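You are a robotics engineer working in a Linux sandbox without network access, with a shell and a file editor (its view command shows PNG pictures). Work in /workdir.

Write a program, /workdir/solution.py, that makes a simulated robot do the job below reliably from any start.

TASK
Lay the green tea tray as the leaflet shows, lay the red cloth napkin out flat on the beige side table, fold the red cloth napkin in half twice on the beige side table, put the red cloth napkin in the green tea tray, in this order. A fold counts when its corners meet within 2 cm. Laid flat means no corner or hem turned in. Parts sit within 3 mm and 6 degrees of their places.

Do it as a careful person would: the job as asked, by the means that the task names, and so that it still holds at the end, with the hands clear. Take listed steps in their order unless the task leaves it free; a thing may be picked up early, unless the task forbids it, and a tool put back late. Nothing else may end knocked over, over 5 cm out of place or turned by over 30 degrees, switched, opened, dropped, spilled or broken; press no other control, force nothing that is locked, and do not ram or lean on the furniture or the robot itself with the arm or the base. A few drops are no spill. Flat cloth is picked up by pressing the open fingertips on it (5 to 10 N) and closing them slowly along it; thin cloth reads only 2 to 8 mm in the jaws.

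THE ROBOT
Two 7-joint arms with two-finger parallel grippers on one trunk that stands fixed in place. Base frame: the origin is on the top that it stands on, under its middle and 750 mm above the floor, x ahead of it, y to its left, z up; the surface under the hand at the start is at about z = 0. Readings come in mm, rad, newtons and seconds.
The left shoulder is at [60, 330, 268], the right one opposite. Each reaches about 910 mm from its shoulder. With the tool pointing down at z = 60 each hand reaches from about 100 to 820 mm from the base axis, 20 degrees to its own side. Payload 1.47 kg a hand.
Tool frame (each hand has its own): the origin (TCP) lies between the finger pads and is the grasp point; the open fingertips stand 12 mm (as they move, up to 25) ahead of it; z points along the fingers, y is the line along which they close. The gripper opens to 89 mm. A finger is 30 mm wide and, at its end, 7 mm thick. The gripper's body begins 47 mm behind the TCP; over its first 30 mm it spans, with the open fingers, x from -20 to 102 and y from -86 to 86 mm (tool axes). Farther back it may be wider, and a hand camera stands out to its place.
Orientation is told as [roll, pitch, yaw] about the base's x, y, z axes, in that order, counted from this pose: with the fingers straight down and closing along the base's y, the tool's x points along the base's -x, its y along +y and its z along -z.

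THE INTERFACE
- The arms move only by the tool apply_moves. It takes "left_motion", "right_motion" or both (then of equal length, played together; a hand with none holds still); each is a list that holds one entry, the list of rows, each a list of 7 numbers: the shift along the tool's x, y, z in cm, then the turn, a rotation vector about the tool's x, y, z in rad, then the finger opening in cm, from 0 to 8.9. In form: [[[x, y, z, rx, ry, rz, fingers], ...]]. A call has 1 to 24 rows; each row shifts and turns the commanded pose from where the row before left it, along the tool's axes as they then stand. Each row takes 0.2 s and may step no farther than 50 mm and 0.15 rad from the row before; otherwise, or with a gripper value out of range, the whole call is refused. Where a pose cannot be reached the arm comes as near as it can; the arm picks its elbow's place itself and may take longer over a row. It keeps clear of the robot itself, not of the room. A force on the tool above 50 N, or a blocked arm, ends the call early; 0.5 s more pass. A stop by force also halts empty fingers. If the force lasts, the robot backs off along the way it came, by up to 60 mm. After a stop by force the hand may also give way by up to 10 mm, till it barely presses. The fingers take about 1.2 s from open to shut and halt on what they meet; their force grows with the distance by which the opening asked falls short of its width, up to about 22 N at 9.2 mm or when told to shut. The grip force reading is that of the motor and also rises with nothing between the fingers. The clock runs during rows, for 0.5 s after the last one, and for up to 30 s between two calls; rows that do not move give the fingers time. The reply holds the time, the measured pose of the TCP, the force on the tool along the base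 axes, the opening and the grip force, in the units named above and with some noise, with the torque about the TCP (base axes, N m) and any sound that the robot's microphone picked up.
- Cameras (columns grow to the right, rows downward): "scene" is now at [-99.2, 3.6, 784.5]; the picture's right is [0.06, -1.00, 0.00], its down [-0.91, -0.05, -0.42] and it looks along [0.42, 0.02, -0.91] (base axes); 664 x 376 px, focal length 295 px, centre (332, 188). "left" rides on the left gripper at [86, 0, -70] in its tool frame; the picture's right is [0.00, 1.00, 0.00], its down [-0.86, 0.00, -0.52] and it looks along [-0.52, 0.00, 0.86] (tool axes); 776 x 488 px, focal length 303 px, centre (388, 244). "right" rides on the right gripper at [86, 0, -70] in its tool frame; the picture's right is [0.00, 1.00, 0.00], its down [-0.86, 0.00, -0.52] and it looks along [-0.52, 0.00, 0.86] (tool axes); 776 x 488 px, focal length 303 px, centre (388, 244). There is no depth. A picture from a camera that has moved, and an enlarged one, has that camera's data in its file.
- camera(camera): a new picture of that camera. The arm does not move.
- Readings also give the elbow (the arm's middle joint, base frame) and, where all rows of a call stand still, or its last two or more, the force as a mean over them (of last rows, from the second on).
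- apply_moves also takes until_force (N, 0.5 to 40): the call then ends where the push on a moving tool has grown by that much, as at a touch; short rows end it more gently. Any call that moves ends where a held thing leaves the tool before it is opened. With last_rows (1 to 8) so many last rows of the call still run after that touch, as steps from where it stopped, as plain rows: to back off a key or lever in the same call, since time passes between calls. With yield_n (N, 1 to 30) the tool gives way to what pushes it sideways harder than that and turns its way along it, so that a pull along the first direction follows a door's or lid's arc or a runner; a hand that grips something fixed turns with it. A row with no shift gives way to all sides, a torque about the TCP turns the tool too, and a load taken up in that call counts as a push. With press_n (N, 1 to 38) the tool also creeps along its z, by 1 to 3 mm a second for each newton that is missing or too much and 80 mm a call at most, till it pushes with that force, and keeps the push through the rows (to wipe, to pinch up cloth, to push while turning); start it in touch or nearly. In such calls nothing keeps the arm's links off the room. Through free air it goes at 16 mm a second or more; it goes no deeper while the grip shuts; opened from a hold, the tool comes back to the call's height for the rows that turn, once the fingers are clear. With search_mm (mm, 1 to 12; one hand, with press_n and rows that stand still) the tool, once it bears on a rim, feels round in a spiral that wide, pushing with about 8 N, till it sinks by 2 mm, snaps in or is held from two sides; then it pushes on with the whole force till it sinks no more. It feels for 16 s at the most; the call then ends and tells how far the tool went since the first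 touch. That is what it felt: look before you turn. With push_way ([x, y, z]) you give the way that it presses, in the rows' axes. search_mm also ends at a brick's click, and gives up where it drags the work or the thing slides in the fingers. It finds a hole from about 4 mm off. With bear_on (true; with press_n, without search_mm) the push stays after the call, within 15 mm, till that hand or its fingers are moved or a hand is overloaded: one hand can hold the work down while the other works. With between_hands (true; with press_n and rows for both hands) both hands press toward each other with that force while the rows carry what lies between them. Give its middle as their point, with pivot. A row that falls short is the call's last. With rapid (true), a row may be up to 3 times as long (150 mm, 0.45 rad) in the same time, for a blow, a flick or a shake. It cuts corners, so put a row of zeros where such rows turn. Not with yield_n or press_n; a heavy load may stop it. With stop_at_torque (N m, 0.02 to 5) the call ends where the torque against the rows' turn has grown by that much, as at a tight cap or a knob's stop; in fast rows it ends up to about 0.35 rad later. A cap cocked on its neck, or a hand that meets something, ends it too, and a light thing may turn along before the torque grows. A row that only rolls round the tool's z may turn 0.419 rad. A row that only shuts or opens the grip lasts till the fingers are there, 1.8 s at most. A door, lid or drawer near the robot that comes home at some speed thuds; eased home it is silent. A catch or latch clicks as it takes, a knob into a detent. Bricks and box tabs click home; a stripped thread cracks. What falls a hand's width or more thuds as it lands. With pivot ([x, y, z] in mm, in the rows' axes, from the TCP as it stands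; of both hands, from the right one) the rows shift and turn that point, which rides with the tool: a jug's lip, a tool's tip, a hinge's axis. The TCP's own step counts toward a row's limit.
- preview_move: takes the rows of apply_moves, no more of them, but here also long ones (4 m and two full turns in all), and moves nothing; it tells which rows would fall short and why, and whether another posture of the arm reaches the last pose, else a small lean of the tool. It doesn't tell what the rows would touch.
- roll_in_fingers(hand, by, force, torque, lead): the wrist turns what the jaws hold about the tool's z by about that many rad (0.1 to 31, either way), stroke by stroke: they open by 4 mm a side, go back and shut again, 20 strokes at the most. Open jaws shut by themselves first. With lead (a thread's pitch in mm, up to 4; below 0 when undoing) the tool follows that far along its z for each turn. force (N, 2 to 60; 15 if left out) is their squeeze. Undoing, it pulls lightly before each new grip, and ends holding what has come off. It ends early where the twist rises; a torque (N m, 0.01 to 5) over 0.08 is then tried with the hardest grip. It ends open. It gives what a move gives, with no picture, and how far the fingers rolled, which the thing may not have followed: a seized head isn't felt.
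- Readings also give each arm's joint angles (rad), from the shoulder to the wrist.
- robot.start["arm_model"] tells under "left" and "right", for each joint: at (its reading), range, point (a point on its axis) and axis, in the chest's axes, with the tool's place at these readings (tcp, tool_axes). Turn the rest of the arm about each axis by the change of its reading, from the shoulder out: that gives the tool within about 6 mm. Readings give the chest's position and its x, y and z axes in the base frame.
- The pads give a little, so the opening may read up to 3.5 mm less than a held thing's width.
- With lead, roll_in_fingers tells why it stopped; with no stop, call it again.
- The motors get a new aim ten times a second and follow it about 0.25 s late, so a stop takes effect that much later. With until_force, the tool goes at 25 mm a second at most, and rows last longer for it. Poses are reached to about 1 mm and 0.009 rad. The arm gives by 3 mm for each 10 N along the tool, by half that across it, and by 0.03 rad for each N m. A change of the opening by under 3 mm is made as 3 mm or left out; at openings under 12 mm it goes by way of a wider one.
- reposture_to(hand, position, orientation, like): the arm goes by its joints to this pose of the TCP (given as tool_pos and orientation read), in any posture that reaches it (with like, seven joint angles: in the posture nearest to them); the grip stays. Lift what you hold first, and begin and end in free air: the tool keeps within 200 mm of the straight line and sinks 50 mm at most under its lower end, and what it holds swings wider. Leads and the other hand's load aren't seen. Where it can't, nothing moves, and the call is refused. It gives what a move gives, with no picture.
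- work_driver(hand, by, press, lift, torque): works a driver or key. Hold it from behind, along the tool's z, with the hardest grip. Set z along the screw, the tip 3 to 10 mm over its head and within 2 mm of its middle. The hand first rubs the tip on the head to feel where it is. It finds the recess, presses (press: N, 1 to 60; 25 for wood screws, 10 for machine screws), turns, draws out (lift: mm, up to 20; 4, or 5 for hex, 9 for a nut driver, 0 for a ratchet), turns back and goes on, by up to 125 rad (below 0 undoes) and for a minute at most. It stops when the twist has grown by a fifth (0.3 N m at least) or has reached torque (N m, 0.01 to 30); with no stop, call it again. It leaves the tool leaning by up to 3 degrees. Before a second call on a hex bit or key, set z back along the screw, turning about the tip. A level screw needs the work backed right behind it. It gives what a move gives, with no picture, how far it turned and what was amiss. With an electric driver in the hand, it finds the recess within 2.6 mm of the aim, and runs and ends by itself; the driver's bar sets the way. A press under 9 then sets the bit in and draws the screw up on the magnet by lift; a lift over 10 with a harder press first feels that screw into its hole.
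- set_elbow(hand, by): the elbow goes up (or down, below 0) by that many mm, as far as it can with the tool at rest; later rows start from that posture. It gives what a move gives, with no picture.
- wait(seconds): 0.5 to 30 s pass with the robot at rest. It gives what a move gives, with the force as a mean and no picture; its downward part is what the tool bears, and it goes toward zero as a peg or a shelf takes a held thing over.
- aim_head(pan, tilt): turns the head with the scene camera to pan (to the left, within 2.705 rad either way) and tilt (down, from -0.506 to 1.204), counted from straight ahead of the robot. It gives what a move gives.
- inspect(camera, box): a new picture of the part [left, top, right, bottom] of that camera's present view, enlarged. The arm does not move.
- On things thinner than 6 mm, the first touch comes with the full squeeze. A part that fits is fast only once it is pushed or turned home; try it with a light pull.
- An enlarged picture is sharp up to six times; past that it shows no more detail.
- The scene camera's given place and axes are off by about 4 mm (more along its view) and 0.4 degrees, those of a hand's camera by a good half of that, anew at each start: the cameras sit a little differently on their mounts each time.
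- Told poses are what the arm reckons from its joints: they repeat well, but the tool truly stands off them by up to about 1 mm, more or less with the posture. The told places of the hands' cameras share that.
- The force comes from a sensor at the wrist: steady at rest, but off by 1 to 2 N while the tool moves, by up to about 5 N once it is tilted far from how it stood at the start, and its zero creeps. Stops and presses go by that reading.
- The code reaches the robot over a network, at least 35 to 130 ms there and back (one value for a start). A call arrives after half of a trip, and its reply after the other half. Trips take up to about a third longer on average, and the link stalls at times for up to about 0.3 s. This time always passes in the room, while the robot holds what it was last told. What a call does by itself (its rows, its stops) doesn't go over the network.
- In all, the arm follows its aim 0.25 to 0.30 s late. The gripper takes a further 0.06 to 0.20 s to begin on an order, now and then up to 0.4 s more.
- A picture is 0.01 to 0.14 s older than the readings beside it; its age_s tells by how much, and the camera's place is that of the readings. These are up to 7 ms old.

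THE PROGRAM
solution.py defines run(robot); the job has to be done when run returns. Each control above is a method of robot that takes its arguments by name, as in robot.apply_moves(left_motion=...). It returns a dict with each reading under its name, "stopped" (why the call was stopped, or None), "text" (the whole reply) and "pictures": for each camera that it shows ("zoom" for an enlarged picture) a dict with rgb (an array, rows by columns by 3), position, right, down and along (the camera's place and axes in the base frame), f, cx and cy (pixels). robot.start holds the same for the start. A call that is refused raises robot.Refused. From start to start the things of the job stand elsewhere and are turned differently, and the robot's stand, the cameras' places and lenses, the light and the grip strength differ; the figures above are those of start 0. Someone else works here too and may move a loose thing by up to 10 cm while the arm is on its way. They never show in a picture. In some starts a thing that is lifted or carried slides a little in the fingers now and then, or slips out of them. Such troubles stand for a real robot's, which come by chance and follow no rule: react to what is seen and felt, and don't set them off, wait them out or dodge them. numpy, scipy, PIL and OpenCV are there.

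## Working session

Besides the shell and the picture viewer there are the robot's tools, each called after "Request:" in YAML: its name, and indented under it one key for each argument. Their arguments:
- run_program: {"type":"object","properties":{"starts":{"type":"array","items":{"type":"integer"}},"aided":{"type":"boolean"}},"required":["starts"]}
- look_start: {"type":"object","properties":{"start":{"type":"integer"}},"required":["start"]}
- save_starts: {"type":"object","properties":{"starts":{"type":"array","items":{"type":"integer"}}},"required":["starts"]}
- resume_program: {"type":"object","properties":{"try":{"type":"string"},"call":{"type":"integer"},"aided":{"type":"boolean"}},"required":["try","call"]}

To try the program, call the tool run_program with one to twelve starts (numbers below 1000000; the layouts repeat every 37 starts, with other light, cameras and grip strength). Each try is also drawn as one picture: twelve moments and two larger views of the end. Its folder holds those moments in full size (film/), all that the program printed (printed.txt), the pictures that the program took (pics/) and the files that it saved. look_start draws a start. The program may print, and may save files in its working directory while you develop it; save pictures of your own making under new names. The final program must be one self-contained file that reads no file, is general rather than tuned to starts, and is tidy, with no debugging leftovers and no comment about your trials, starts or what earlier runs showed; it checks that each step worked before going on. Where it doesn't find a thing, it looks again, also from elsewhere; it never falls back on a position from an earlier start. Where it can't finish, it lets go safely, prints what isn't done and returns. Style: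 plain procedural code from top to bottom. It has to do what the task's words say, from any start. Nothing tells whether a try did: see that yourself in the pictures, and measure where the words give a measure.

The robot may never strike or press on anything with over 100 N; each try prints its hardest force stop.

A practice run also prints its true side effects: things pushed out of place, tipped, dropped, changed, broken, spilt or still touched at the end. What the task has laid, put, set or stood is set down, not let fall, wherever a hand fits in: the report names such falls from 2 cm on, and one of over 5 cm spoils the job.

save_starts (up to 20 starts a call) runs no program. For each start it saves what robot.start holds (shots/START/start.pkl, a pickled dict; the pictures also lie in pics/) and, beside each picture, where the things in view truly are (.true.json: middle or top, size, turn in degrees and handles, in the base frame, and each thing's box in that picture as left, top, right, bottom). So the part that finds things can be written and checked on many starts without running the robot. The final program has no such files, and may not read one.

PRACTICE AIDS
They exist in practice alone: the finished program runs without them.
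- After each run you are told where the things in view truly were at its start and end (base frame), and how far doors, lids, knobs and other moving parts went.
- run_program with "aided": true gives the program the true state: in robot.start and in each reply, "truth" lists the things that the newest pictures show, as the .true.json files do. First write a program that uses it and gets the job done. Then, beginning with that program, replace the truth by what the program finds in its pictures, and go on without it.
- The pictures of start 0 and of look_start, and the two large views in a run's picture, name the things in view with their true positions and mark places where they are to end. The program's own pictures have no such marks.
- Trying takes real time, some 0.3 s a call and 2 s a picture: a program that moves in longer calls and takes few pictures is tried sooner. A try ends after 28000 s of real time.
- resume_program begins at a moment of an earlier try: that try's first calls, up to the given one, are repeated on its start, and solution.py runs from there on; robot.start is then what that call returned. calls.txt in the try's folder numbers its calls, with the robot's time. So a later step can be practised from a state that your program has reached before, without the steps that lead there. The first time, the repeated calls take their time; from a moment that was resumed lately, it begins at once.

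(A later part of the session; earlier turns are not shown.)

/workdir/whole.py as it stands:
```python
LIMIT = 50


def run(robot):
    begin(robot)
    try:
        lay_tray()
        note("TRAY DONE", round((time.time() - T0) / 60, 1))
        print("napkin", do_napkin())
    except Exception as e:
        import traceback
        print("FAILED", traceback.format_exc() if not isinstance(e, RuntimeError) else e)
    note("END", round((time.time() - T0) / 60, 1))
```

```bash
cd /workdir; for s in 1 6 7 8; do echo "== $s"; sed -n '/TRAY DONE/,$p' runs/067_start$s/log.txt | grep -v "elbow\|lane\|  saw\|== taut\|== hung" | sed 's/array(//g; s/\[\[.*\]\] sides/sides/' | cut -c1-150; done
```

```text
== 1
398 TRAY DONE 9.0
403   == view open 0.18 top 69.0 sides [103, 109, 152, 139] diag [43, 219]
403 HANG [290.64 208.01] 0.91
426 pinch {'left': (2.0, 26.4, 46.0)}
446   == view open 0.31 top 39.0 sides [170, 289, 81, 185] diag [123, 355]
446 SPREAD_BY_TIPS 1.7 [[438.86,  93.73]), [ 362.64, -195.49])]
469 pinch {'left': (3.2, 28.3, 46.0), 'right': (2.0, 28.0, 46.0)}
478 taut 291.79
498   == view open 0.55 top 32.0 sides [240, 297, 14, 204] diag [202, 286]
498 SPREAD_BY_TIPS 2.34 [[515.99, 285.44]), [361.45,   1.74])]
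541 pinch {'left': (2.8, 27.9, 46.0), 'right': (2.4, 28.4, 46.0)}
548 taut 295.91
571   == view open 0.56 top 35.0 sides [302, 223, 50, 226] diag [268, 242]
571 SPREAD_BY_TIPS 2.33 [[453.49,  55.72]), [ 280.98, -187.43])]
602 pinch {'left': (2.0, 27.2, 46.0), 'right': (2.8, 27.6, 46.0)}
608 taut 228.86
628   == view open 0.85 top 23.0 sides [263, 305, 307, 292] diag [418, 406]
628 SPREAD_BY_TIPS 2.72 [[241.2 , 171.88]), [ 355.89, -107.9 ])]
657 pinch {'left': (2.4, 27.6, 46.0), 'right': (2.0, 25.9, 46.0)}
662 taut 254.6
681   == view open 0.85 top 22.0 sides [309, 304, 289, 292] diag [424, 420]
681 SPREAD_BY_HEM 5.18 [[421.64, 214.39]), [540.88, -66.68])]
704 pinch {'left': (2.0, 25.6, 44.0), 'right': (2.4, 13.3, 44.0)}
710 taut 194.0
735   == view open 0.95 top 12.0 sides [309, 314, 311, 297] diag [441, 429]
735 SPREAD_BY_HEM 5.16 [[230.72, 177.91]), [ 339.22, -107.84])]
755 pinch {'left': (2.0, 28.0, 44.0), 'right': (2.0, 27.8, 44.0)}
761 taut 194.27
783   == view open 0.98 top 8.0 sides [307, 314, 316, 308] diag [444, 437]
783 FOLD1
809 pinch {'left': (1.6, 28.3, 38.0), 'right': (2.0, 27.7, 38.0)}
825   == view open 0.94 top 15.0 sides [301, 303, 309, 307] diag [434, 428]
825 SPREAD_BY_HEM 4.84 [[527.27, -74.44]), [ 232.52, -145.24])]
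846 pinch {'left': (2.0, 27.9, 44.0), 'right': (2.0, 27.3, 44.0)}
855 taut 194.63
879   == view open 0.96 top 13.0 sides [308, 314, 293, 311] diag [446, 421]
879 FOLD1
907 pinch {'left': (1.2, 24.9, 38.0), 'right': (2.0, 27.7, 38.0)}
923   == view open 0.91 top 21.0 sides [288, 311, 293, 305] diag [433, 414]
923 SPREAD_BY_HEM 5.19 [[244.19, 168.85]), [ 339.17, -124.32])]
948 pinch {'left': (2.0, 27.8, 44.0), 'right': (2.0, 26.1, 44.0)}
955 taut 204.57
981   == view open 0.94 top 11.0 sides [308, 287, 293, 312] diag [428, 420]
981 SPREAD_BY_HEM 5.19 [[430.9 , 232.28]), [516.56, -65.75])]
1006 pinch {'left': (2.0, 27.7, 44.0), 'right': (2.0, 28.0, 44.0)}
1011 taut 194.5
1037   == view open 0.95 top 15.0 sides [311, 301, 286, 312] diag [434, 421]
1037 SPREAD_BY_HEM 5.02 [[524.02, 269.72]), [611.07, -26.74])]
1079 pinch {'left': (2.0, 27.7, 44.0), 'right': (2.0, 28.5, 44.0)}
1085 taut 194.82
1112   == view open 0.97 top 11.0 sides [310, 301, 296, 315] diag [437, 427]
1112 FOLD1
1142 pinch {'left': (1.6, 22.1, 38.0), 'right': (2.0, 27.6, 38.0)}
1157   == view open 0.92 top 17.0 sides [284, 297, 293, 308] diag [425, 411]
1157 SPREAD_BY_HEM 5.12 [[517.95, 271.26]), [609.61, -19.18])]
1184 pinch {'left': (2.0, 27.8, 44.0), 'right': (2.0, 28.5, 44.0)}
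1192 taut 210.3
1220   == view open 0.98 top 7.0 sides [307, 304, 305, 314] diag [435, 435]
1220 FOLD1
1252 pinch {'left': (1.6, 26.7, 38.0), 'right': (2.0, 28.3, 38.0)}
1268   == view open 0.92 top 18.0 sides [282, 300, 302, 308] diag [424, 419]
1268 SPREAD_BY_HEM 5.19 [[520.98, 274.24]), [611.24, -18.98])]
1290 pinch {'left': (2.0, 27.8, 44.0), 'right': (2.0, 27.3, 44.0)}
1298 taut 209.6
1316 END 51.0
== 6
373 TRAY DONE 8.7
381   == view open 0.2 top 76.0 sides [106, 97, 187, 147] diag [54, 241]
381 HANG [326.05 334.8 ] 0.55
398 pinch {'left': (2.0, 27.9, 46.0)}
418   == view open 0.35 top 56.0 sides [188, 61, 301, 115] diag [191, 303]
418 SPREAD_BY_TIPS 2.68 [[348.27, 253.36]), [304.29, -44.59])]
448 pinch {'left': (1.6, 27.9, 46.0), 'right': (2.0, 28.3, 46.0)}
453 taut 251.65
473   == view open 0.8 top 29.0 sides [296, 244, 298, 293] diag [411, 388]
473 SPREAD_BY_TIPS 2.32 [[556.94, 247.98]), [358.36,  28.85])]
498 pinch {'left': (2.0, 28.0, 46.0), 'right': (0.0, 22.1, 46.0)}
530 pinch {'right': (2.0, 27.9, 54.0)}
537 taut 248.61
547 TEXT apply_moves ['right hand out of reach, approached as far as the arm can: row 1 (row 1: the arm is stretched; short by 6.0 mm and 0.0 rad)']
549 TEXT apply_moves ['right hand out of reach, approached as far as the arm can: row 2 (row 2: the arm is stretched; short by 24.0 mm and 0.0 rad)']
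560   == view open 0.75 top 33.0 sides [266, 204, 293, 305] diag [372, 377]
560 SPREAD_BY_TIPS 2.33 [[302.92, 412.23]), [394.71, 133.63])]
586 pinch {'left': (2.0, 28.0, 46.0), 'right': (3.2, 27.9, 46.0)}
594 taut 241.81
615   == view open 0.72 top 31.0 sides [266, 194, 269, 298] diag [374, 345]
615 SPREAD_BY_HEM 4.79 [[302.  , 402.44]), [523.5 , 194.97])]
641 pinch {'left': (2.0, 28.2, 44.0), 'right': (2.0, 27.7, 44.0)}
648 taut 193.88
676   == view open 0.77 top 26.0 sides [284, 263, 219, 313] diag [354, 403]
676 SPREAD_BY_HEM 5.19 [[619.1, 425.7]), [559.87, 120.2 ])]
699 pinch {'left': (2.0, 25.0, 44.0), 'right': (2.4, 28.0, 44.0)}
702 TEXT apply_moves ['right hand out of reach, approached as far as the arm can: row 5 (row 5: the arm is stretched; short by 7.0 mm and 0.0 rad)']
707 taut 209.92
735   == view open 0.87 top 27.0 sides [298, 270, 299, 309] diag [402, 428]
735 SPREAD_BY_HEM 5.17 [[612.6, 422.7]), [570.87, 119.05])]
758 pinch {'left': (2.0, 22.6, 44.0), 'right': (2.0, 28.4, 44.0)}
760 TEXT apply_moves ['right hand out of reach, approached as far as the arm can: row 5 (row 5: the arm is stretched; short by 19.0 mm and 0.017 rad)'
764 taut 210.54
791   == view open 0.89 top 27.0 sides [299, 274, 297, 316] diag [405, 432]
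791 SPREAD_BY_HEM 5.2 [[612.52, 424.3 ]), [560.02, 114.28])]
832 pinch {'left': (2.0, 27.8, 44.0), 'right': (2.0, 28.2, 44.0)}
839 taut 212.44
867   == view open 0.88 top 27.0 sides [305, 276, 296, 308] diag [404, 433]
867 SPREAD_BY_HEM 5.2 [[612.9 , 425.43]), [576.45, 123.12])]
897 pinch {'left': (2.0, 28.0, 44.0), 'right': (2.0, 25.8, 44.0)}
899 TEXT apply_moves ['right hand out of reach, approached as far as the arm can: row 5 (row 5: the arm is stretched; short by 11.0 mm and 0.017 rad)'
904 taut 211.65
931   == view open 0.88 top 27.0 sides [300, 273, 300, 306] diag [399, 433]
931 SPREAD_BY_HEM 5.2 [[612.55, 427.27]), [578.28, 124.96])]
955 pinch {'left': (2.0, 28.3, 44.0), 'right': (2.0, 27.0, 44.0)}
957 TEXT apply_moves ['right hand out of reach, approached as far as the arm can: row 3 (row 3: the arm is stretched; short by 10.0 mm and 0.0 rad)']
962 taut 224.52
991   == view open 0.86 top 28.0 sides [307, 264, 296, 307] diag [409, 421]
991 SPREAD_BY_HEM 5.19 [[613.94, 425.89]), [573.52, 124.7 ])]
1019 pinch {'left': (2.0, 26.9, 44.0), 'right': (2.0, 27.9, 44.0)}
1021 TEXT apply_moves ['right hand out of reach, approached as far as the arm can: row 5 (row 5: the arm is stretched; short by 14.0 mm and 0.017 rad)
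1025 taut 211.23
1052   == view open 0.9 top 26.0 sides [307, 270, 303, 313] diag [408, 434]
1052 SPREAD_BY_HEM 5.2 [[615.58, 422.72]), [573.82, 113.  ])]
1094 pinch {'left': (2.0, 27.5, 44.0), 'right': (2.0, 26.4, 44.0)}
1102 taut 210.75
1130   == view open 0.9 top 24.0 sides [304, 271, 304, 309] diag [407, 432]
1130 SPREAD_BY_HEM 5.2 [[614.07, 422.74]), [574.97, 118.64])]
1159 pinch {'left': (2.0, 21.8, 44.0), 'right': (2.0, 27.9, 44.0)}
1160 TEXT apply_moves ['right hand out of reach, approached as far as the arm can: row 5 (row 5: the arm is stretched; short by 15.0 mm and 0.017 rad)
1166 taut 211.7
1192   == view open 0.9 top 22.0 sides [304, 268, 307, 310] diag [408, 432]
1192 SPREAD_BY_HEM 5.2 [[615.6, 421.2]), [573.86, 116.04])]
1227 pinch {'left': (2.0, 26.6, 44.0), 'right': (2.0, 27.9, 44.0)}
1229 TEXT apply_moves ['right hand out of reach, approached as far as the arm can: row 5 (row 5: the arm is stretched; short by 10.0 mm and 0.0 rad)']
1233 taut 210.67
1258   == view open 0.91 top 18.0 sides [305, 252, 308, 310] diag [395, 434]
1258 SPREAD_BY_HEM 5.2 [[614.06, 424.25]), [573.73, 118.43])]
1288 pinch {'left': (2.0, 27.7, 44.0), 'right': (2.0, 28.2, 44.0)}
1290 TEXT apply_moves ['right hand out of reach, approached as far as the arm can: row 5 (row 5: the arm is stretched; short by 15.0 mm and 0.0 rad)']
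1295 taut 211.02
1313 END 52.8
== 7
339 TRAY DONE 7.8
346   == view open 0.21 top 53.0 sides [112, 114, 172, 178] diag [56, 244]
346 HANG [269.11 226.54] 0.55
367 pinch {'right': (1.6, 27.9, 46.0)}
385 TEXT apply_moves ['right hand out of reach, approached as far as the arm can: row 5 (row 5: the arm would meet the other arm; short by 14.0 mm and
385 TEXT apply_moves ['right hand out of reach, approached as far as the arm can: row 1 (row 1: the arm would meet the other arm; short by 16.0 mm and
388 TEXT apply_moves ['right hand out of reach, approached as far as the arm can: row 2 (row 2: the arm would meet the other arm; short by 8.0 mm and 
389 TEXT apply_moves ['right hand out of reach, approached as far as the arm can: row 1 (row 1: the arm would meet the other arm; short by 37.0 mm and
397   == view open 0.44 top 37.0 sides [282, 229, 138, 110] diag [61, 362]
397 HANG [374.73 283.49] 0.55
414 pinch {'left': (1.9, 27.7, 46.0)}
444   == view open 0.52 top 33.0 sides [236, 260, 157, 195] diag [48, 416]
444 SPREAD_BY_TIPS 1.85 [[424.35, 267.97]), [ 373.17, -147.99])]
476 pinch {'left': (1.9, 26.3, 46.0), 'right': (2.6, 28.6, 46.0)}
488 taut 379.94
504   == view open 0.47 top 30.0 sides [272, 299, 296, 287] diag [28, 411]
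504 SPREAD_BY_TIPS 2.34 [[310.12, 169.18]), [449.45, -94.5 ])]
546 pinch {'left': (2.6, 27.6, 46.0), 'right': (3.5, 28.0, 46.0)}
552 taut 236.29
570   == view open 0.43 top 35.0 sides [256, 274, 287, 281] diag [19, 399]
570 HANG [151.41 137.29] 0.55
602 pinch {'right': (2.9, 27.7, 46.0)}
618 TEXT apply_moves ['right hand out of reach, approached as far as the arm can: row 5 (row 5: the arm would meet the other arm; short by 15.0 mm and
619 TEXT apply_moves ['right hand out of reach, approached as far as the arm can: row 1 (row 1: the arm would meet the other arm; short by 18.0 mm and
622 TEXT apply_moves ['right hand out of reach, approached as far as the arm can: row 2 (row 2: the arm would meet the other arm; short by 5.0 mm and 
623 TEXT apply_moves ['right hand out of reach, approached as far as the arm can: row 1 (row 1: the arm would meet the other arm; short by 35.0 mm and
629   == view open 0.43 top 50.0 sides [253, 210, 205, 172] diag [45, 398]
629 SPREAD_BY_TIPS 1.77 [[382.62, 294.9 ]), [289.93, -94.42])]
662 pinch {'left': (2.6, 27.5, 46.0), 'right': (1.6, 27.6, 46.0)}
673 taut 369.45
692   == view open 0.48 top 43.0 sides [258, 301, 305, 282] diag [47, 391]
692 SPREAD_BY_TIPS 2.34 [[337.1, 336. ]), [456.82,  86.67])]
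721 pinch {'left': (2.6, 27.2, 46.0), 'right': (2.6, 27.9, 46.0)}
727 taut 226.26
751   == view open 0.68 top 43.0 sides [198, 258, 297, 222] diag [289, 382]
751 SPREAD_BY_TIPS 2.27 [[281.6 , 151.37]), [553.45,  34.74])]
781 pinch {'left': (0.0, 22.7, 46.0), 'right': (1.9, 28.0, 46.0)}
794 pinch {'left': (1.9, 28.0, 54.0)}
804 taut 250.61
824   == view open 0.74 top 33.0 sides [306, 246, 286, 231] diag [403, 355]
824 SPREAD_BY_TIPS 2.33 [[537.38, 268.18]), [376.63,   9.5 ])]
848 pinch {'left': (1.9, 28.3, 46.0), 'right': (0.0, 23.3, 46.0)}
862 pinch {'right': (1.6, 27.5, 54.0)}
869 taut 273.72
889   == view open 0.83 top 28.0 sides [239, 281, 315, 303] diag [433, 365]
889 SPREAD_BY_HEM 5.2 [[338.87, 350.15]), [291.89,  39.82])]
918 pinch {'left': (1.6, 27.9, 44.0), 'right': (1.9, 28.2, 44.0)}
923 taut 230.43
946   == view open 0.93 top 16.0 sides [310, 276, 291, 287] diag [409, 415]
946 SPREAD_BY_HEM 5.18 [[576.84, 256.28]), [431.9 , -18.96])]
982 pinch {'left': (1.9, 28.0, 44.0), 'right': (1.9, 27.8, 44.0)}
989 taut 209.37
1016   == view open 0.97 top 10.0 sides [314, 306, 297, 311] diag [433, 435]
1016 SPREAD_BY_HEM 5.19 [[538.9 , 318.28]), [632.79,  17.61])]
1044 pinch {'left': (1.9, 27.9, 44.0), 'right': (1.9, 27.6, 44.0)}
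1052 taut 209.59
1078   == view open 0.97 top 10.0 sides [314, 300, 301, 313] diag [434, 434]
1078 SPREAD_BY_HEM 5.19 [[540.36, 315.31]), [629.21,  12.97])]
1116 pinch {'left': (1.9, 28.5, 44.0), 'right': (1.9, 28.3, 44.0)}
1123 taut 209.7
1151   == view open 0.97 top 10.0 sides [313, 300, 302, 313] diag [435, 434]
1151 SPREAD_BY_HEM 5.19 [[541.91, 315.28]), [630.71,  14.46])]
1180 pinch {'left': (1.9, 28.3, 44.0), 'right': (1.9, 27.7, 44.0)}
1186 taut 209.47
1212   == view open 0.97 top 9.0 sides [311, 304, 299, 311] diag [431, 435]
1212 SPREAD_BY_HEM 5.19 [[538.94, 316.77]), [635.28,  20.59])]
1240 pinch {'left': (1.9, 28.2, 44.0), 'right': (1.9, 28.3, 44.0)}
1248 taut 209.4
1265 END 51.3
== 8
373 TRAY DONE 8.4
380   == view open 0.16 top 71.0 sides [109, 72, 172, 117] diag [68, 189]
380 HANG [235.79 581.84] 0.55
413 pinch {'left': (4.0, 27.4, 46.0)}
438   == view open 0.39 top 36.0 sides [182, 201, 224, 183] diag [54, 324]
438 SPREAD_BY_TIPS 1.6 [[262.13, 348.7 ]), [356.39,  47.5 ])]
463 pinch {'left': (2.3, 27.9, 46.0), 'right': (3.6, 28.2, 46.0)}
471 taut 300.26
490   == view open 0.43 top 36.0 sides [285, 197, 234, 147] diag [113, 335]
490 SPREAD_BY_TIPS 1.6 [[296.31, 445.01]), [324.5 , 163.77])]
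522 pinch {'left': (1.6, 28.3, 46.0), 'right': (2.0, 25.2, 46.0)}
528 taut 313.8
548   == view open 0.38 top 28.0 sides [304, 119, 161, 179] diag [188, 262]
548 SPREAD_BY_TIPS 2.34 [[412.12, 446.18]), [539.37, 171.54])]
575 pinch {'left': (1.2, 22.5, 46.0), 'right': (2.3, 27.3, 46.0)}
588 pinch {'left': (2.0, 27.9, 54.0)}
595 taut 237.6
604 TEXT apply_moves ['right hand out of reach, approached as far as the arm can: row 1 (row 1: the arm is stretched; short by 9.0 mm and 0.0 rad)']
606 TEXT apply_moves ['right hand out of reach, approached as far as the arm can: row 2 (row 2: the arm is stretched; short by 25.0 mm and 0.0 rad)']
616   == view open 0.3 top 44.0 sides [269, 178, 83, 188] diag [160, 254]
616 HANG [539.33 204.5 ] 0.55
649 pinch {'left': (3.6, 27.9, 46.0)}
671   == view open 0.27 top 34.0 sides [285, 136, 88, 158] diag [229, 204]
671 SPREAD_BY_TIPS 2.34 [[379.89, 310.9 ]), [347.81,  19.02])]
698 pinch {'left': (2.3, 28.1, 46.0), 'right': (2.9, 27.9, 46.0)}
703 taut 234.54
722   == view open 0.22 top 56.0 sides [268, 109, 58, 122] diag [168, 147]
722 HANG [141.09 171.91] 0.55
764 pinch {'right': (2.9, 27.9, 46.0)}
798   == view open 0.3 top 45.0 sides [296, 68, 158, 169] diag [325, 128]
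798 SPREAD_BY_TIPS 1.25 [[556.12, 200.83]), [295.  ,  42.67])]
840 pinch {'left': (2.0, 23.5, 46.0), 'right': (2.0, 28.1, 46.0)}
850 taut 319.32
871   == view open 0.41 top 32.0 sides [268, 237, 228, 198] diag [291, 70]
871 SPREAD_BY_TIPS 1.89 [[236.44, 500.  ]), [363.84, 249.72])]
897 pinch {'left': (6.8, 23.6, 46.0), 'right': (0.0, 22.2, 46.0)}
912 pinch {'right': (2.3, 25.9, 54.0)}
917 taut 223.91
924 TEXT apply_moves ['right hand out of reach, approached as far as the arm can: row 3 (row 3: the arm is stretched; short by 11.0 mm and 0.0 rad)']
928 TEXT apply_moves ['right hand out of reach, approached as far as the arm can: row 2 (row 2: the arm is stretched; short by 10.0 mm and 0.0 rad)']
930 TEXT apply_moves ['right hand out of reach, approached as far as the arm can: row 2 (row 2: the arm is stretched; short by 33.0 mm and 0.0 rad)']
940   == view open 0.37 top 38.0 sides [274, 203, 171, 242] diag [383, 62]
940 SPREAD_BY_TIPS 1.53 [[526.23, 496.99]), [321.  , 174.27])]
983 pinch {'left': (3.2, 28.0, 46.0), 'right': (5.6, 0.1, 46.0)}
992 taut 339.78
1014   == view open 0.42 top 28.0 sides [278, 290, 280, 233] diag [393, 47]
1014 SPREAD_BY_TIPS 1.4 [[275.3 , 528.99]), [172.28, 147.41])]
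1038 pinch {'left': (2.9, 27.6, 46.0), 'right': (2.0, 28.4, 46.0)}
1047 taut 334.61
1066   == view open 0.42 top 31.0 sides [282, 300, 284, 234] diag [392, 50]
1066 SPREAD_BY_TIPS 1.88 [[256.12, 509.2 ]), [407.9 , 272.37])]
1092 pinch {'left': (2.3, 24.5, 46.0), 'right': (1.6, 28.4, 46.0)}
1098 taut 264.31
1111 TEXT apply_moves ['right hand out of reach, approached as far as the arm can: row 5 (row 5: the arm is stretched; short by 24.0 mm and 0.0 rad)']
1111 END 50.4
```

```bash
cd /workdir; ls; wc -l src/*.py lib.py whole.py; cat build.sh
```

```text
__pycache__
build.sh
exp.py
kin.py
kin2.py
last.sh
leaf.py
lib.py
lib_old.py
mock.py
mont.py
own.py
pics
runs
sheet.py
shots
show.py
side.sh
solution.py
src
src_0810
stack.py
start0
strip.sh
t1.py
t10.py
t11.py
t12.py
t13.py
t14.py
t2.py
t3.py
t4.py
t5.py
t6.py
t7.py
t8.py
t9.py
tl.py
util.py
v
views.py
whole.py
  187 src/arm.py
  225 src/base.py
  360 src/cloth.py
   81 src/dev.py
  176 src/fold.py
   82 src/napsee.py
  222 src/see.py
  304 src/tray.py
   40 lib.py
   13 whole.py
 1690 total
#!/bin/bash
cd /workdir; cat src/base.py src/see.py src/napsee.py src/arm.py src/tray.py src/cloth.py $(ls src/fold.py 2>/dev/null) src/dev.py lib.py ${1:-exp.py} > solution.py; python3 -m py_compile solution.py
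```

```bash
cd /workdir; cat src/base.py src/arm.py
```

```text
import time

import cv2
import numpy as np
from scipy import ndimage
from scipy.optimize import least_squares
from scipy.spatial.transform import Rotation

HANDS = ("left", "right")
SHOULDER = {"left": np.array([60.0, 330.0]), "right": np.array([60.0, -330.0])}
DOWN = np.diag([-1.0, 1.0, -1.0])
OPEN = 89.0
PARTS = {
    "pot": {"rims": ((27.0, 48.0), (25.0, 48.0)), "height": 48.0, "width": 54.0, "tips": 20.0, "sink": 0.0, "seat": 0.0},
    "lid": {"rims": ((28.0, 9.0),), "height": 30.0, "width": 16.0, "tips": 16.0, "sink": 7.0, "on": "pot", "seat": 41.0},
    "holder": {"rims": ((30.0, 15.0), (22.5, 15.0)), "height": 15.0, "width": 60.0, "tips": 8.5, "sink": 0.0, "seat": 0.0},
    "beaker": {"rims": ((27.8, 76.0), (25.5, 76.0)), "height": 76.0, "width": 55.0, "tips": 50.0, "sink": 11.0, "on": "holder", "seat": 5.0},
}
RING = ((36.55, 0.0), (34.25, 0.0))
RING_PITCH = 78.9
SPOKE = np.linspace(-6.0, 6.0, 97)
RING_AHEAD = 107.5
TRAY = (157.5, 125.0)
TRAY_FLOOR = 4.0
FOREARM = (78.0, 48.0)
SETTING = (("pot", 1), ("lid", 1), ("holder", 0), ("holder", 2), ("beaker", 0), ("beaker", 2))
HOVER = 140.0
REACH = 670.0
SIDE = 315.0
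MARGIN = 47.0
CELL = 1.5
TIP = 24.0
PRESS = 7.0
# Ways of laying hanging cloth down: the distance before the end and the height of the fingertips.
HANG = ((470, 440), (430, 400), (130, 100), (35, 25), (0, 8))
SPREAD = ((370, 308), (325, 274), (190, 148), (60, 26), (0, 7))
DIAGONAL = ((280, 245), (235, 205), (140, 110), (50, 26), (0, 7))
FOLD = ((260, 178), (215, 148), (130, 110), (50, 45), (20, 22), (0, 20))
now = {"wood": {}, "mount": {}, "parts": [], "laid": [], "cloth": []}


def rot(v):
    return Rotation.from_rotvec(v).as_matrix()


def rotvec(m):
    return Rotation.from_matrix(m).as_rotvec()


def wrap(a):
    return (a + np.pi) % (2 * np.pi) - np.pi


def unit(v):
    v = np.asarray(v, float)
    return v / (np.linalg.norm(v) + 1e-12)


def heading(a):
    return np.array([np.cos(a), np.sin(a)])


def at(xy, z):
    return np.array([xy[0], xy[1], z], float)


def pairs(items):
    return zip(items[:-1], items[1:])


def call(name, **args):
    reply = getattr(now["robot"], name)(**args)
    now["reply"] = {**now["reply"], **reply}
    return reply


def position(hand):
    return np.array(now["reply"][hand + "_tool_pos"], float)


def attitude(hand):
    return Rotation.from_euler("xyz", now["reply"][hand + "_orientation"]).as_matrix() @ DOWN


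def width(hand):
    return now["reply"][hand + "_gripper_width"]


def force(hand):
    return np.array(now["reply"][hand + "_wrist_force"], float)


def azimuth(hand, p):
    d = np.asarray(p)[:2] - SHOULDER[hand]
    return np.arctan2(d[1], d[0])


def tool(yaw, lean=(0.0, 0.0)):
    """Tool axes for a hand that points down, turned by yaw, then leant by a level rotation vector."""
    return rot([lean[0], lean[1], 0.0]) @ rot([0.0, 0.0, yaw]) @ DOWN


def yaw_and_lean(hand):
    r = attitude(hand)
    axis = np.cross([0.0, 0.0, -1.0], r[:, 2])
    lean = unit(axis) * np.arccos(np.clip(-r[2, 2], -1, 1))
    level = rot(-lean) @ r
    return np.arctan2(-level[1, 0], -level[0, 0]), lean[:2]


def twist(hand, p, yaw):
    """How far the wrist is from its stop: both 0 and 2 pi are out of range."""
    return (azimuth(hand, p) - yaw) % (2 * np.pi)


def joints(hand):
    return np.array(now["reply"][hand + "_joint angles"], float)


def skeleton(hand, angles):
    """For given joint angles: a point on each joint's axis, the axes, and the tool's place and axes."""
    model = now["arm"][hand]
    turned, shift, points, axes = np.eye(3), np.zeros(3), [], []
    for point, axis, change in zip(model["point"], model["axis"], np.asarray(angles) - model["at"]):
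        points.append(turned @ point + shift)
        axes.append(turned @ axis)
        turn = rot(unit(axes[-1]) * change)
        turned, shift = turn @ turned, turn @ (shift - points[-1]) + points[-1]
    return np.array(points) + now["chest"], np.array(axes), turned @ model["tcp"] + shift + now["chest"], turned @ model["tool_axes"]


def plan(hand, stops):
    """Unwrapped states [x, y, z, yaw, lean x, lean y, opening], from the present one through the stops."""
    p = position(hand)
    yaw, lean = yaw_and_lean(hand)
    wrist = now["reply"][hand + "_joint angles"][6]
    w = np.pi + (wrist if hand == "right" else -wrist)
    yaw = azimuth(hand, p) - w + wrap(yaw - azimuth(hand, p) + w)
    states = [np.array([*p, yaw, *lean, now["grip"][hand]])]
    for stop in stops:
        s = states[-1].copy()
        s[:3] = stop.get("p", s[:3])
        if "yaw" in stop:
            s[3] = azimuth(hand, s) - twist(hand, s, stop["yaw"])
        s[3] += stop.get("turn", 0.0)
        s[4:6] = stop.get("lean", s[4:6])
        s[6] = stop.get("grip", s[6])
        states.append(s)
    return states


def rows_for(hand, states):
    rows = []
    for a, b in pairs(states):
        ra, rb = tool(a[3], a[4:6]), tool(b[3], b[4:6])
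        rows.append([*(ra.T @ (b[:3] - a[:3]) / 10), *rotvec(ra.T @ rb), b[6] / 10])
    return [[float(v) for v in row] for row in rows]


def move(paths, step=45.0, **options):
    """Move one hand or both through lists of stops (dicts of p, yaw, lean, grip, step, rows)."""
    plans = {h: plan(h, stops) for h, stops in paths.items()}
    tracks = {h: [plans[h][0]] for h in plans}
    for k in range(max(len(s) for s in paths.values())):
        count = 1
        for h, stops in paths.items():
            if k < len(stops):
                d = plans[h][k + 1] - plans[h][k]
                turn = np.hypot(d[3], np.linalg.norm(d[4:6]))
                count = max(count, np.linalg.norm(d[:3]) / stops[k].get("step", step), turn / 0.14, stops[k].get("rows", 1))
        count = int(np.ceil(count - 1e-6))
        for h in plans:
            a, b = plans[h][min(k, len(paths[h]))], plans[h][min(k + 1, len(paths[h]))]
            tracks[h] += [a + (b - a) * (i + 1) / count for i in range(count)]
    rows = {h: rows_for(h, tracks[h]) for h in plans}
    total = len(next(iter(rows.values())))
    for i in range(0, total, 24):
        reply = call("apply_moves", **{h + "_motion": [rows[h][i:i + 24]] for h in rows}, **options)
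        for h in rows:
            now["grip"][h] = float(tracks[h][min(i + 24, total)][6])
        if reply["stopped"]:
            break
    return reply


def go(hand, step=45.0, options=None, **stop):
    return move({hand: [stop]}, step, **(options or {}))


def picture(camera):
    return as_mounted(camera, call("camera", camera=camera)["pictures"][camera])


def as_mounted(camera, pic):
    return remounted({**pic, "camera": camera}, now["mount"].get(camera, np.zeros(6)))


def project(pic, points):
    d = np.asarray(points, float) - pic["position"]
    depth = np.maximum(d @ pic["along"], 1e-3)
    return np.stack([pic["cx"] + pic["f"] * (d @ pic["right"]) / depth, pic["cy"] + pic["f"] * (d @ pic["down"]) / depth], -1)


def rays(pic, pixels):
    pixels = np.asarray(pixels, float)
    u, v = (pixels[..., :1] - pic["cx"]) / pic["f"], (pixels[..., 1:] - pic["cy"]) / pic["f"]
    return u * pic["right"] + v * pic["down"] + pic["along"]


def on_plane(pic, pixels, z=0.0):
    d = rays(pic, pixels)
    return pic["position"] + d * ((z - pic["position"][2]) / d[..., 2:])


def zoom(camera, pic, points, margin=8):
    uv = project(pic, points)
    h, w = pic["rgb"].shape[:2]
    lo, hi = np.maximum(uv.min(0) - margin, 0), np.minimum(uv.max(0) + margin, [w, h])
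    return as_mounted(camera, call("inspect", camera=camera, box=[int(v) for v in (*lo, *hi)])["pictures"]["zoom"])


def begin(robot):
    now.update(robot=robot, reply=robot.start, arm=robot.start["arm_model"], chest=np.array(robot.start["chest position"], float))
    now["grip"] = {h: OPEN if width(h) > 85 else (0.0 if robot.start[h + "_grip_force"] > 5 else width(h)) for h in HANDS}


# ---------------------------------------------------------------- the arms in the room

def tips_ahead(gap):
    """How far the fingertips stand ahead of the TCP at an opening."""
    return 25.7 - 55.0 * (1 - np.sqrt(1 - ((gap / 2 - 8) / 55.0) ** 2))


def reach(hand, p):
    return np.linalg.norm(np.asarray(p)[:2] - SHOULDER[hand])


def reach_at(z):
    """How far from its shoulder a hand that points down reaches at a height."""
    return 76.0 + np.sqrt(649.0 ** 2 - (z - 21.0) ** 2)


def turnable(hand, p, yaw, margin=0.3):
    return margin < twist(hand, p, yaw) < 2 * np.pi - margin


def wrist_travel(hand, p, yaw):
    return abs(twist(hand, p, yaw) - twist(hand, position(hand), yaw_and_lean(hand)[0]))


def easy_yaw(hand, p, wish=None):
    """A yaw at p that the wrist can take: near a wish if there is one, and with little turning."""
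    yaws = [y for y in np.arange(-np.pi, np.pi, 0.05) if turnable(hand, p, y, 0.5)]
    return min(yaws, key=lambda y: (0 if wish is None else abs(wrap(y - wish))) + 0.1 * wrist_travel(hand, p, y))


def follow(hand, angles, p, axes, swing=0.0):
    """The least change of the joints toward a nearby pose, with a swing of the elbow that leaves the tool alone."""
    points, pivots, tcp, tool_axes = skeleton(hand, angles)
    jacobian = np.vstack([np.cross(pivots, tcp - points).T / 300, pivots.T])
    idle = np.linalg.svd(jacobian)[2][-1]
    sideways = np.cross(pivots[:3], points[3] - points[:3]).T @ idle[:3] @ np.cross([0, 0, 1], tcp - points[0])
    error = np.r_[(p - tcp) / 300, rotvec(axes @ tool_axes.T)]
    return angles + np.linalg.pinv(jacobian, 0.02) @ error + swing * np.sign(sideways) * idle


def ease(hand, angles):
    """How well an arm stands: its forearm off the side wall, its elbow upright and its joints off their stops."""
    points, pivots, tcp, _ = skeleton(hand, angles)
    wall = now["table"][1][1] - (points[3][1] + FOREARM[0] * pivots[3][1] + FOREARM[1])
    aside = (points[3] - points[0])[:2] @ heading(azimuth(hand, tcp) + np.pi / 2)
    return min(wall, 25.0) - 0.05 * abs(aside) - 4 * abs(angles[2]) - 100 * max(abs(angles[6]) - 2.95, 0)


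def mind_elbow(hand, stops, enough=20.0, sway=None):
    """Before a move: swing the elbow to where the whole way through the stops is easiest. Returns how easy it then is."""
    track = []
    for a, b in pairs(plan(hand, stops)):
        track += list(np.linspace(a, b, int(max(np.linalg.norm(b[:3] - a[:3]) / 50, abs(b[3] - a[3]) / 0.3)) + 2)[1:])

    def merit(angles):
        values = []
        for s in track:
            angles = follow(hand, angles, s[:3], tool(s[3], s[4:6]))
            values.append(ease(hand, angles))
        return min(values)

    start = joints(hand)
    _, _, p, axes = skeleton(hand, start)
    sway = sway or 4 + 0.15 * max(p[2] - 80, 0)
    choices = [(merit(start) + 4, None)]
    for swing in (-0.2, 0.2) if choices[0][0] < enough + 4 else ():
        angles = start
        for k in range(1, 9):
            angles = follow(hand, follow(hand, angles, p, axes, swing), p, axes)
            if np.linalg.norm(skeleton(hand, (start + angles) / 2)[2] - p) > sway or ease(hand, angles) < min(ease(hand, start), 5):
                break
            choices.append((merit(angles) - 0.2 * k, angles))
    angles = max(choices, key=lambda c: c[0])[1]
    note("elbow", hand, choices[0][0] - 4, max(c[0] for c in choices), position(hand), start, angles) if angles is not None or choices[0][0] < 12 else 0
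    if angles is not None:
        call("reposture_to", hand=hand, position=position(hand).tolist(), orientation=now["reply"][hand + "_orientation"], like=angles.tolist())
    return merit(joints(hand))


def glide(paths, step=35.0):
    """Move one hand or both stop by stop, setting an elbow anew where the next stretches ask for it."""
    ahead = {h: stops + [{"p": at(stops[-1]["p"], max(stops[-1]["p"][2], 120.0))}] for h, stops in paths.items()}
    for k in range(len(next(iter(paths.values())))):
        for _ in range(4):
            if min([mind_elbow(h, ahead[h][k:k + 3], enough=10.0, sway=5.0) for h in paths]) > 2:
                break
            if move({h: [{"p": 0.75 * position(h) + 0.25 * paths[h][k]["p"]}] for h in paths}, step)["stopped"]:
                return False
        if move({h: stops[k:k + 1] for h, stops in paths.items()}, step)["stopped"]:
            return False
    return True


def straighten(hand):
    """Bring an elbow that leans far to one side back over the arm."""
    angles = joints(hand)
    if abs(angles[2]) > 1.3 and abs(angles[1]) > 0.5:
        side = 1 if hand == "right" else -1
        spot = np.array([460.0, -260.0 * side, 440.0])
        wrist = 2.3 * np.sign(angles[6])
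        yaw = wrap(azimuth(hand, spot) - np.pi - side * wrist)
        rise(hand, spot[2])
        like = [side * azimuth(hand, spot), -0.2, 0.0, 1.7, 0.0, 1.6, wrist]
        call("reposture_to", hand=hand, position=spot.tolist(), orientation=[0.0, 0.0, float(yaw)], like=[float(v) for v in like])


def obstacles(but=None):
    """Everything that a hand might meet, as rows of x, y, radius and height."""
    lo, hi = now["table"]
    rows = [(*p["foot"][:2], 31.0, p["foot"][2] + PARTS[p["kind"]]["height"]) for p in now["parts"] + now["laid"] if p is not but]
    rows += [(*xy, 8.0, 60.0) for xy in now["cloth"]]
    rows += [(hi[0] + 15, y, 15.0, 2000.0) for y in np.arange(lo[1], hi[1], 15)]
    rows += [(x, hi[1] + 15, 15.0, 2000.0) for x in np.arange(-100, hi[0], 15)]
    rows += [(*SHOULDER[h], 70.0, 330.0) for h in HANDS]
    if "row" in now:
        x, y = now["row"][:2]
        rows += [(x + 70 + 0.36 * z, y + d, 5.0, z + 25) for z in range(0, 260, 25) for d in range(-280, 290, 15)]
        rows += [(x - RING_AHEAD + a * TRAY[0], y + b * TRAY[1], 6.0, 20.0) for t in np.linspace(-1, 1, 25) for a, b in ((t, 1), (t, -1), (1, t), (-1, t))]
    return np.array(rows)


def room(p, yaw, gap, things):
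    """The least level distance between a hand that points down and the things that reach up to it."""
    local = (things[:, :2] - p[:2]) @ tool(yaw)[:2, :2]
    boxes = ((-15, 15, gap / 2 + 9, -25), (-18, 18, gap / 2 + 28, 5), (-25, 104, 88, 42), (-42, 104, 88, 75), (-78, 104, 88, 100))
    least = 100.0
    for back, front, half, rise in boxes:
        tall = things[:, 3] > p[2] + rise
        dx = np.maximum(back - local[tall, 0], local[tall, 0] - front)
        dy = abs(local[tall, 1]) - half
        distance = np.hypot(np.maximum(dx, 0), np.maximum(dy, 0)) + np.minimum(np.maximum(dx, dy), 0)
        least = np.min(distance - things[tall, 2], initial=least)
    return least


def roomy_yaw(hand, p, gap, things):
    yaws = [y for y in np.arange(-np.pi, np.pi, 0.1) if turnable(hand, p, y, 0.4)]
    return max(yaws, key=lambda y: min(room(p, y, gap, things), 25.0) - 2.5 * wrist_travel(hand, p, y))


def route(hand, p, yaw, **stop):
    """Stops on the way to a pose; near the walls and the leaflet the hand draws back and does its turning in the open."""
    here, things = position(hand), obstacles()
    things = things[things[:, 3] > min(here[2], p[2]) + 42]
    direct = [dict(stop, p=p, yaw=yaw)]
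    a, b = plan(hand, direct)
    rooms = [room(s[:3], s[3], OPEN, things) for s in np.linspace(a, b, 16)]
    if min(rooms) > min(rooms[0] - 3, rooms[-1] - 3, 20):
        return direct
    hi = now["table"][1]
    x_most = min(hi[0] - 190, now["row"][0] - 80 if "row" in now else hi[0])
    opens = [np.clip(q, [290, -2000, 0], [x_most if q[1] < hi[1] - 480 else hi[0] - 190, hi[1] - 160, 2000]) for q in (here, p)]
    opens[0][0] = opens[1][0] = min(opens[0][0], opens[1][0])
    return [{"p": opens[0]}, dict(stop, p=opens[1], turn=b[3] - a[3]), {"p": p}]


def travel(hand, p, yaw, then=(), **stop):
    """Go through free air to a pose, with the elbow set for the way there and for the stops that are to follow."""
    stop.setdefault("lean", (0.0, 0.0))
    for _ in range(2):
        mind_elbow(hand, route(hand, p, yaw, **stop) + list(then))
        before = width(hand)
        move({hand: route(hand, p, yaw, **stop)})
        if np.linalg.norm(position(hand) - p) < 6 or ("grip" not in stop and width(hand) < before - 3):
            return
    raise RuntimeError(f"the {hand} arm is held up on its way")


def rise(hand, z):
    if position(hand)[2] < z - 3:
        if position(hand)[2] > 80:
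            mind_elbow(hand, [{"p": at(position(hand), z)}], enough=10.0)
        go(hand, p=at(position(hand), z))


def park(hand):
    """Take a hand out of the other's way and out of the head camera's sight of the table's middle."""
    spot = np.array([400.0, min(now["table"][1][1] - 190, 520.0), 320.0]) if hand == "left" else np.array([330.0, -470.0, 320.0])
    if np.linalg.norm(position(hand) - spot) > 10:
        rise(hand, HOVER)
        travel(hand, spot, easy_yaw(hand, spot))


def take_turn(hand):
    """Park the other hand, so that this one has the table to itself."""
    park("left" if hand == "right" else "right")
```

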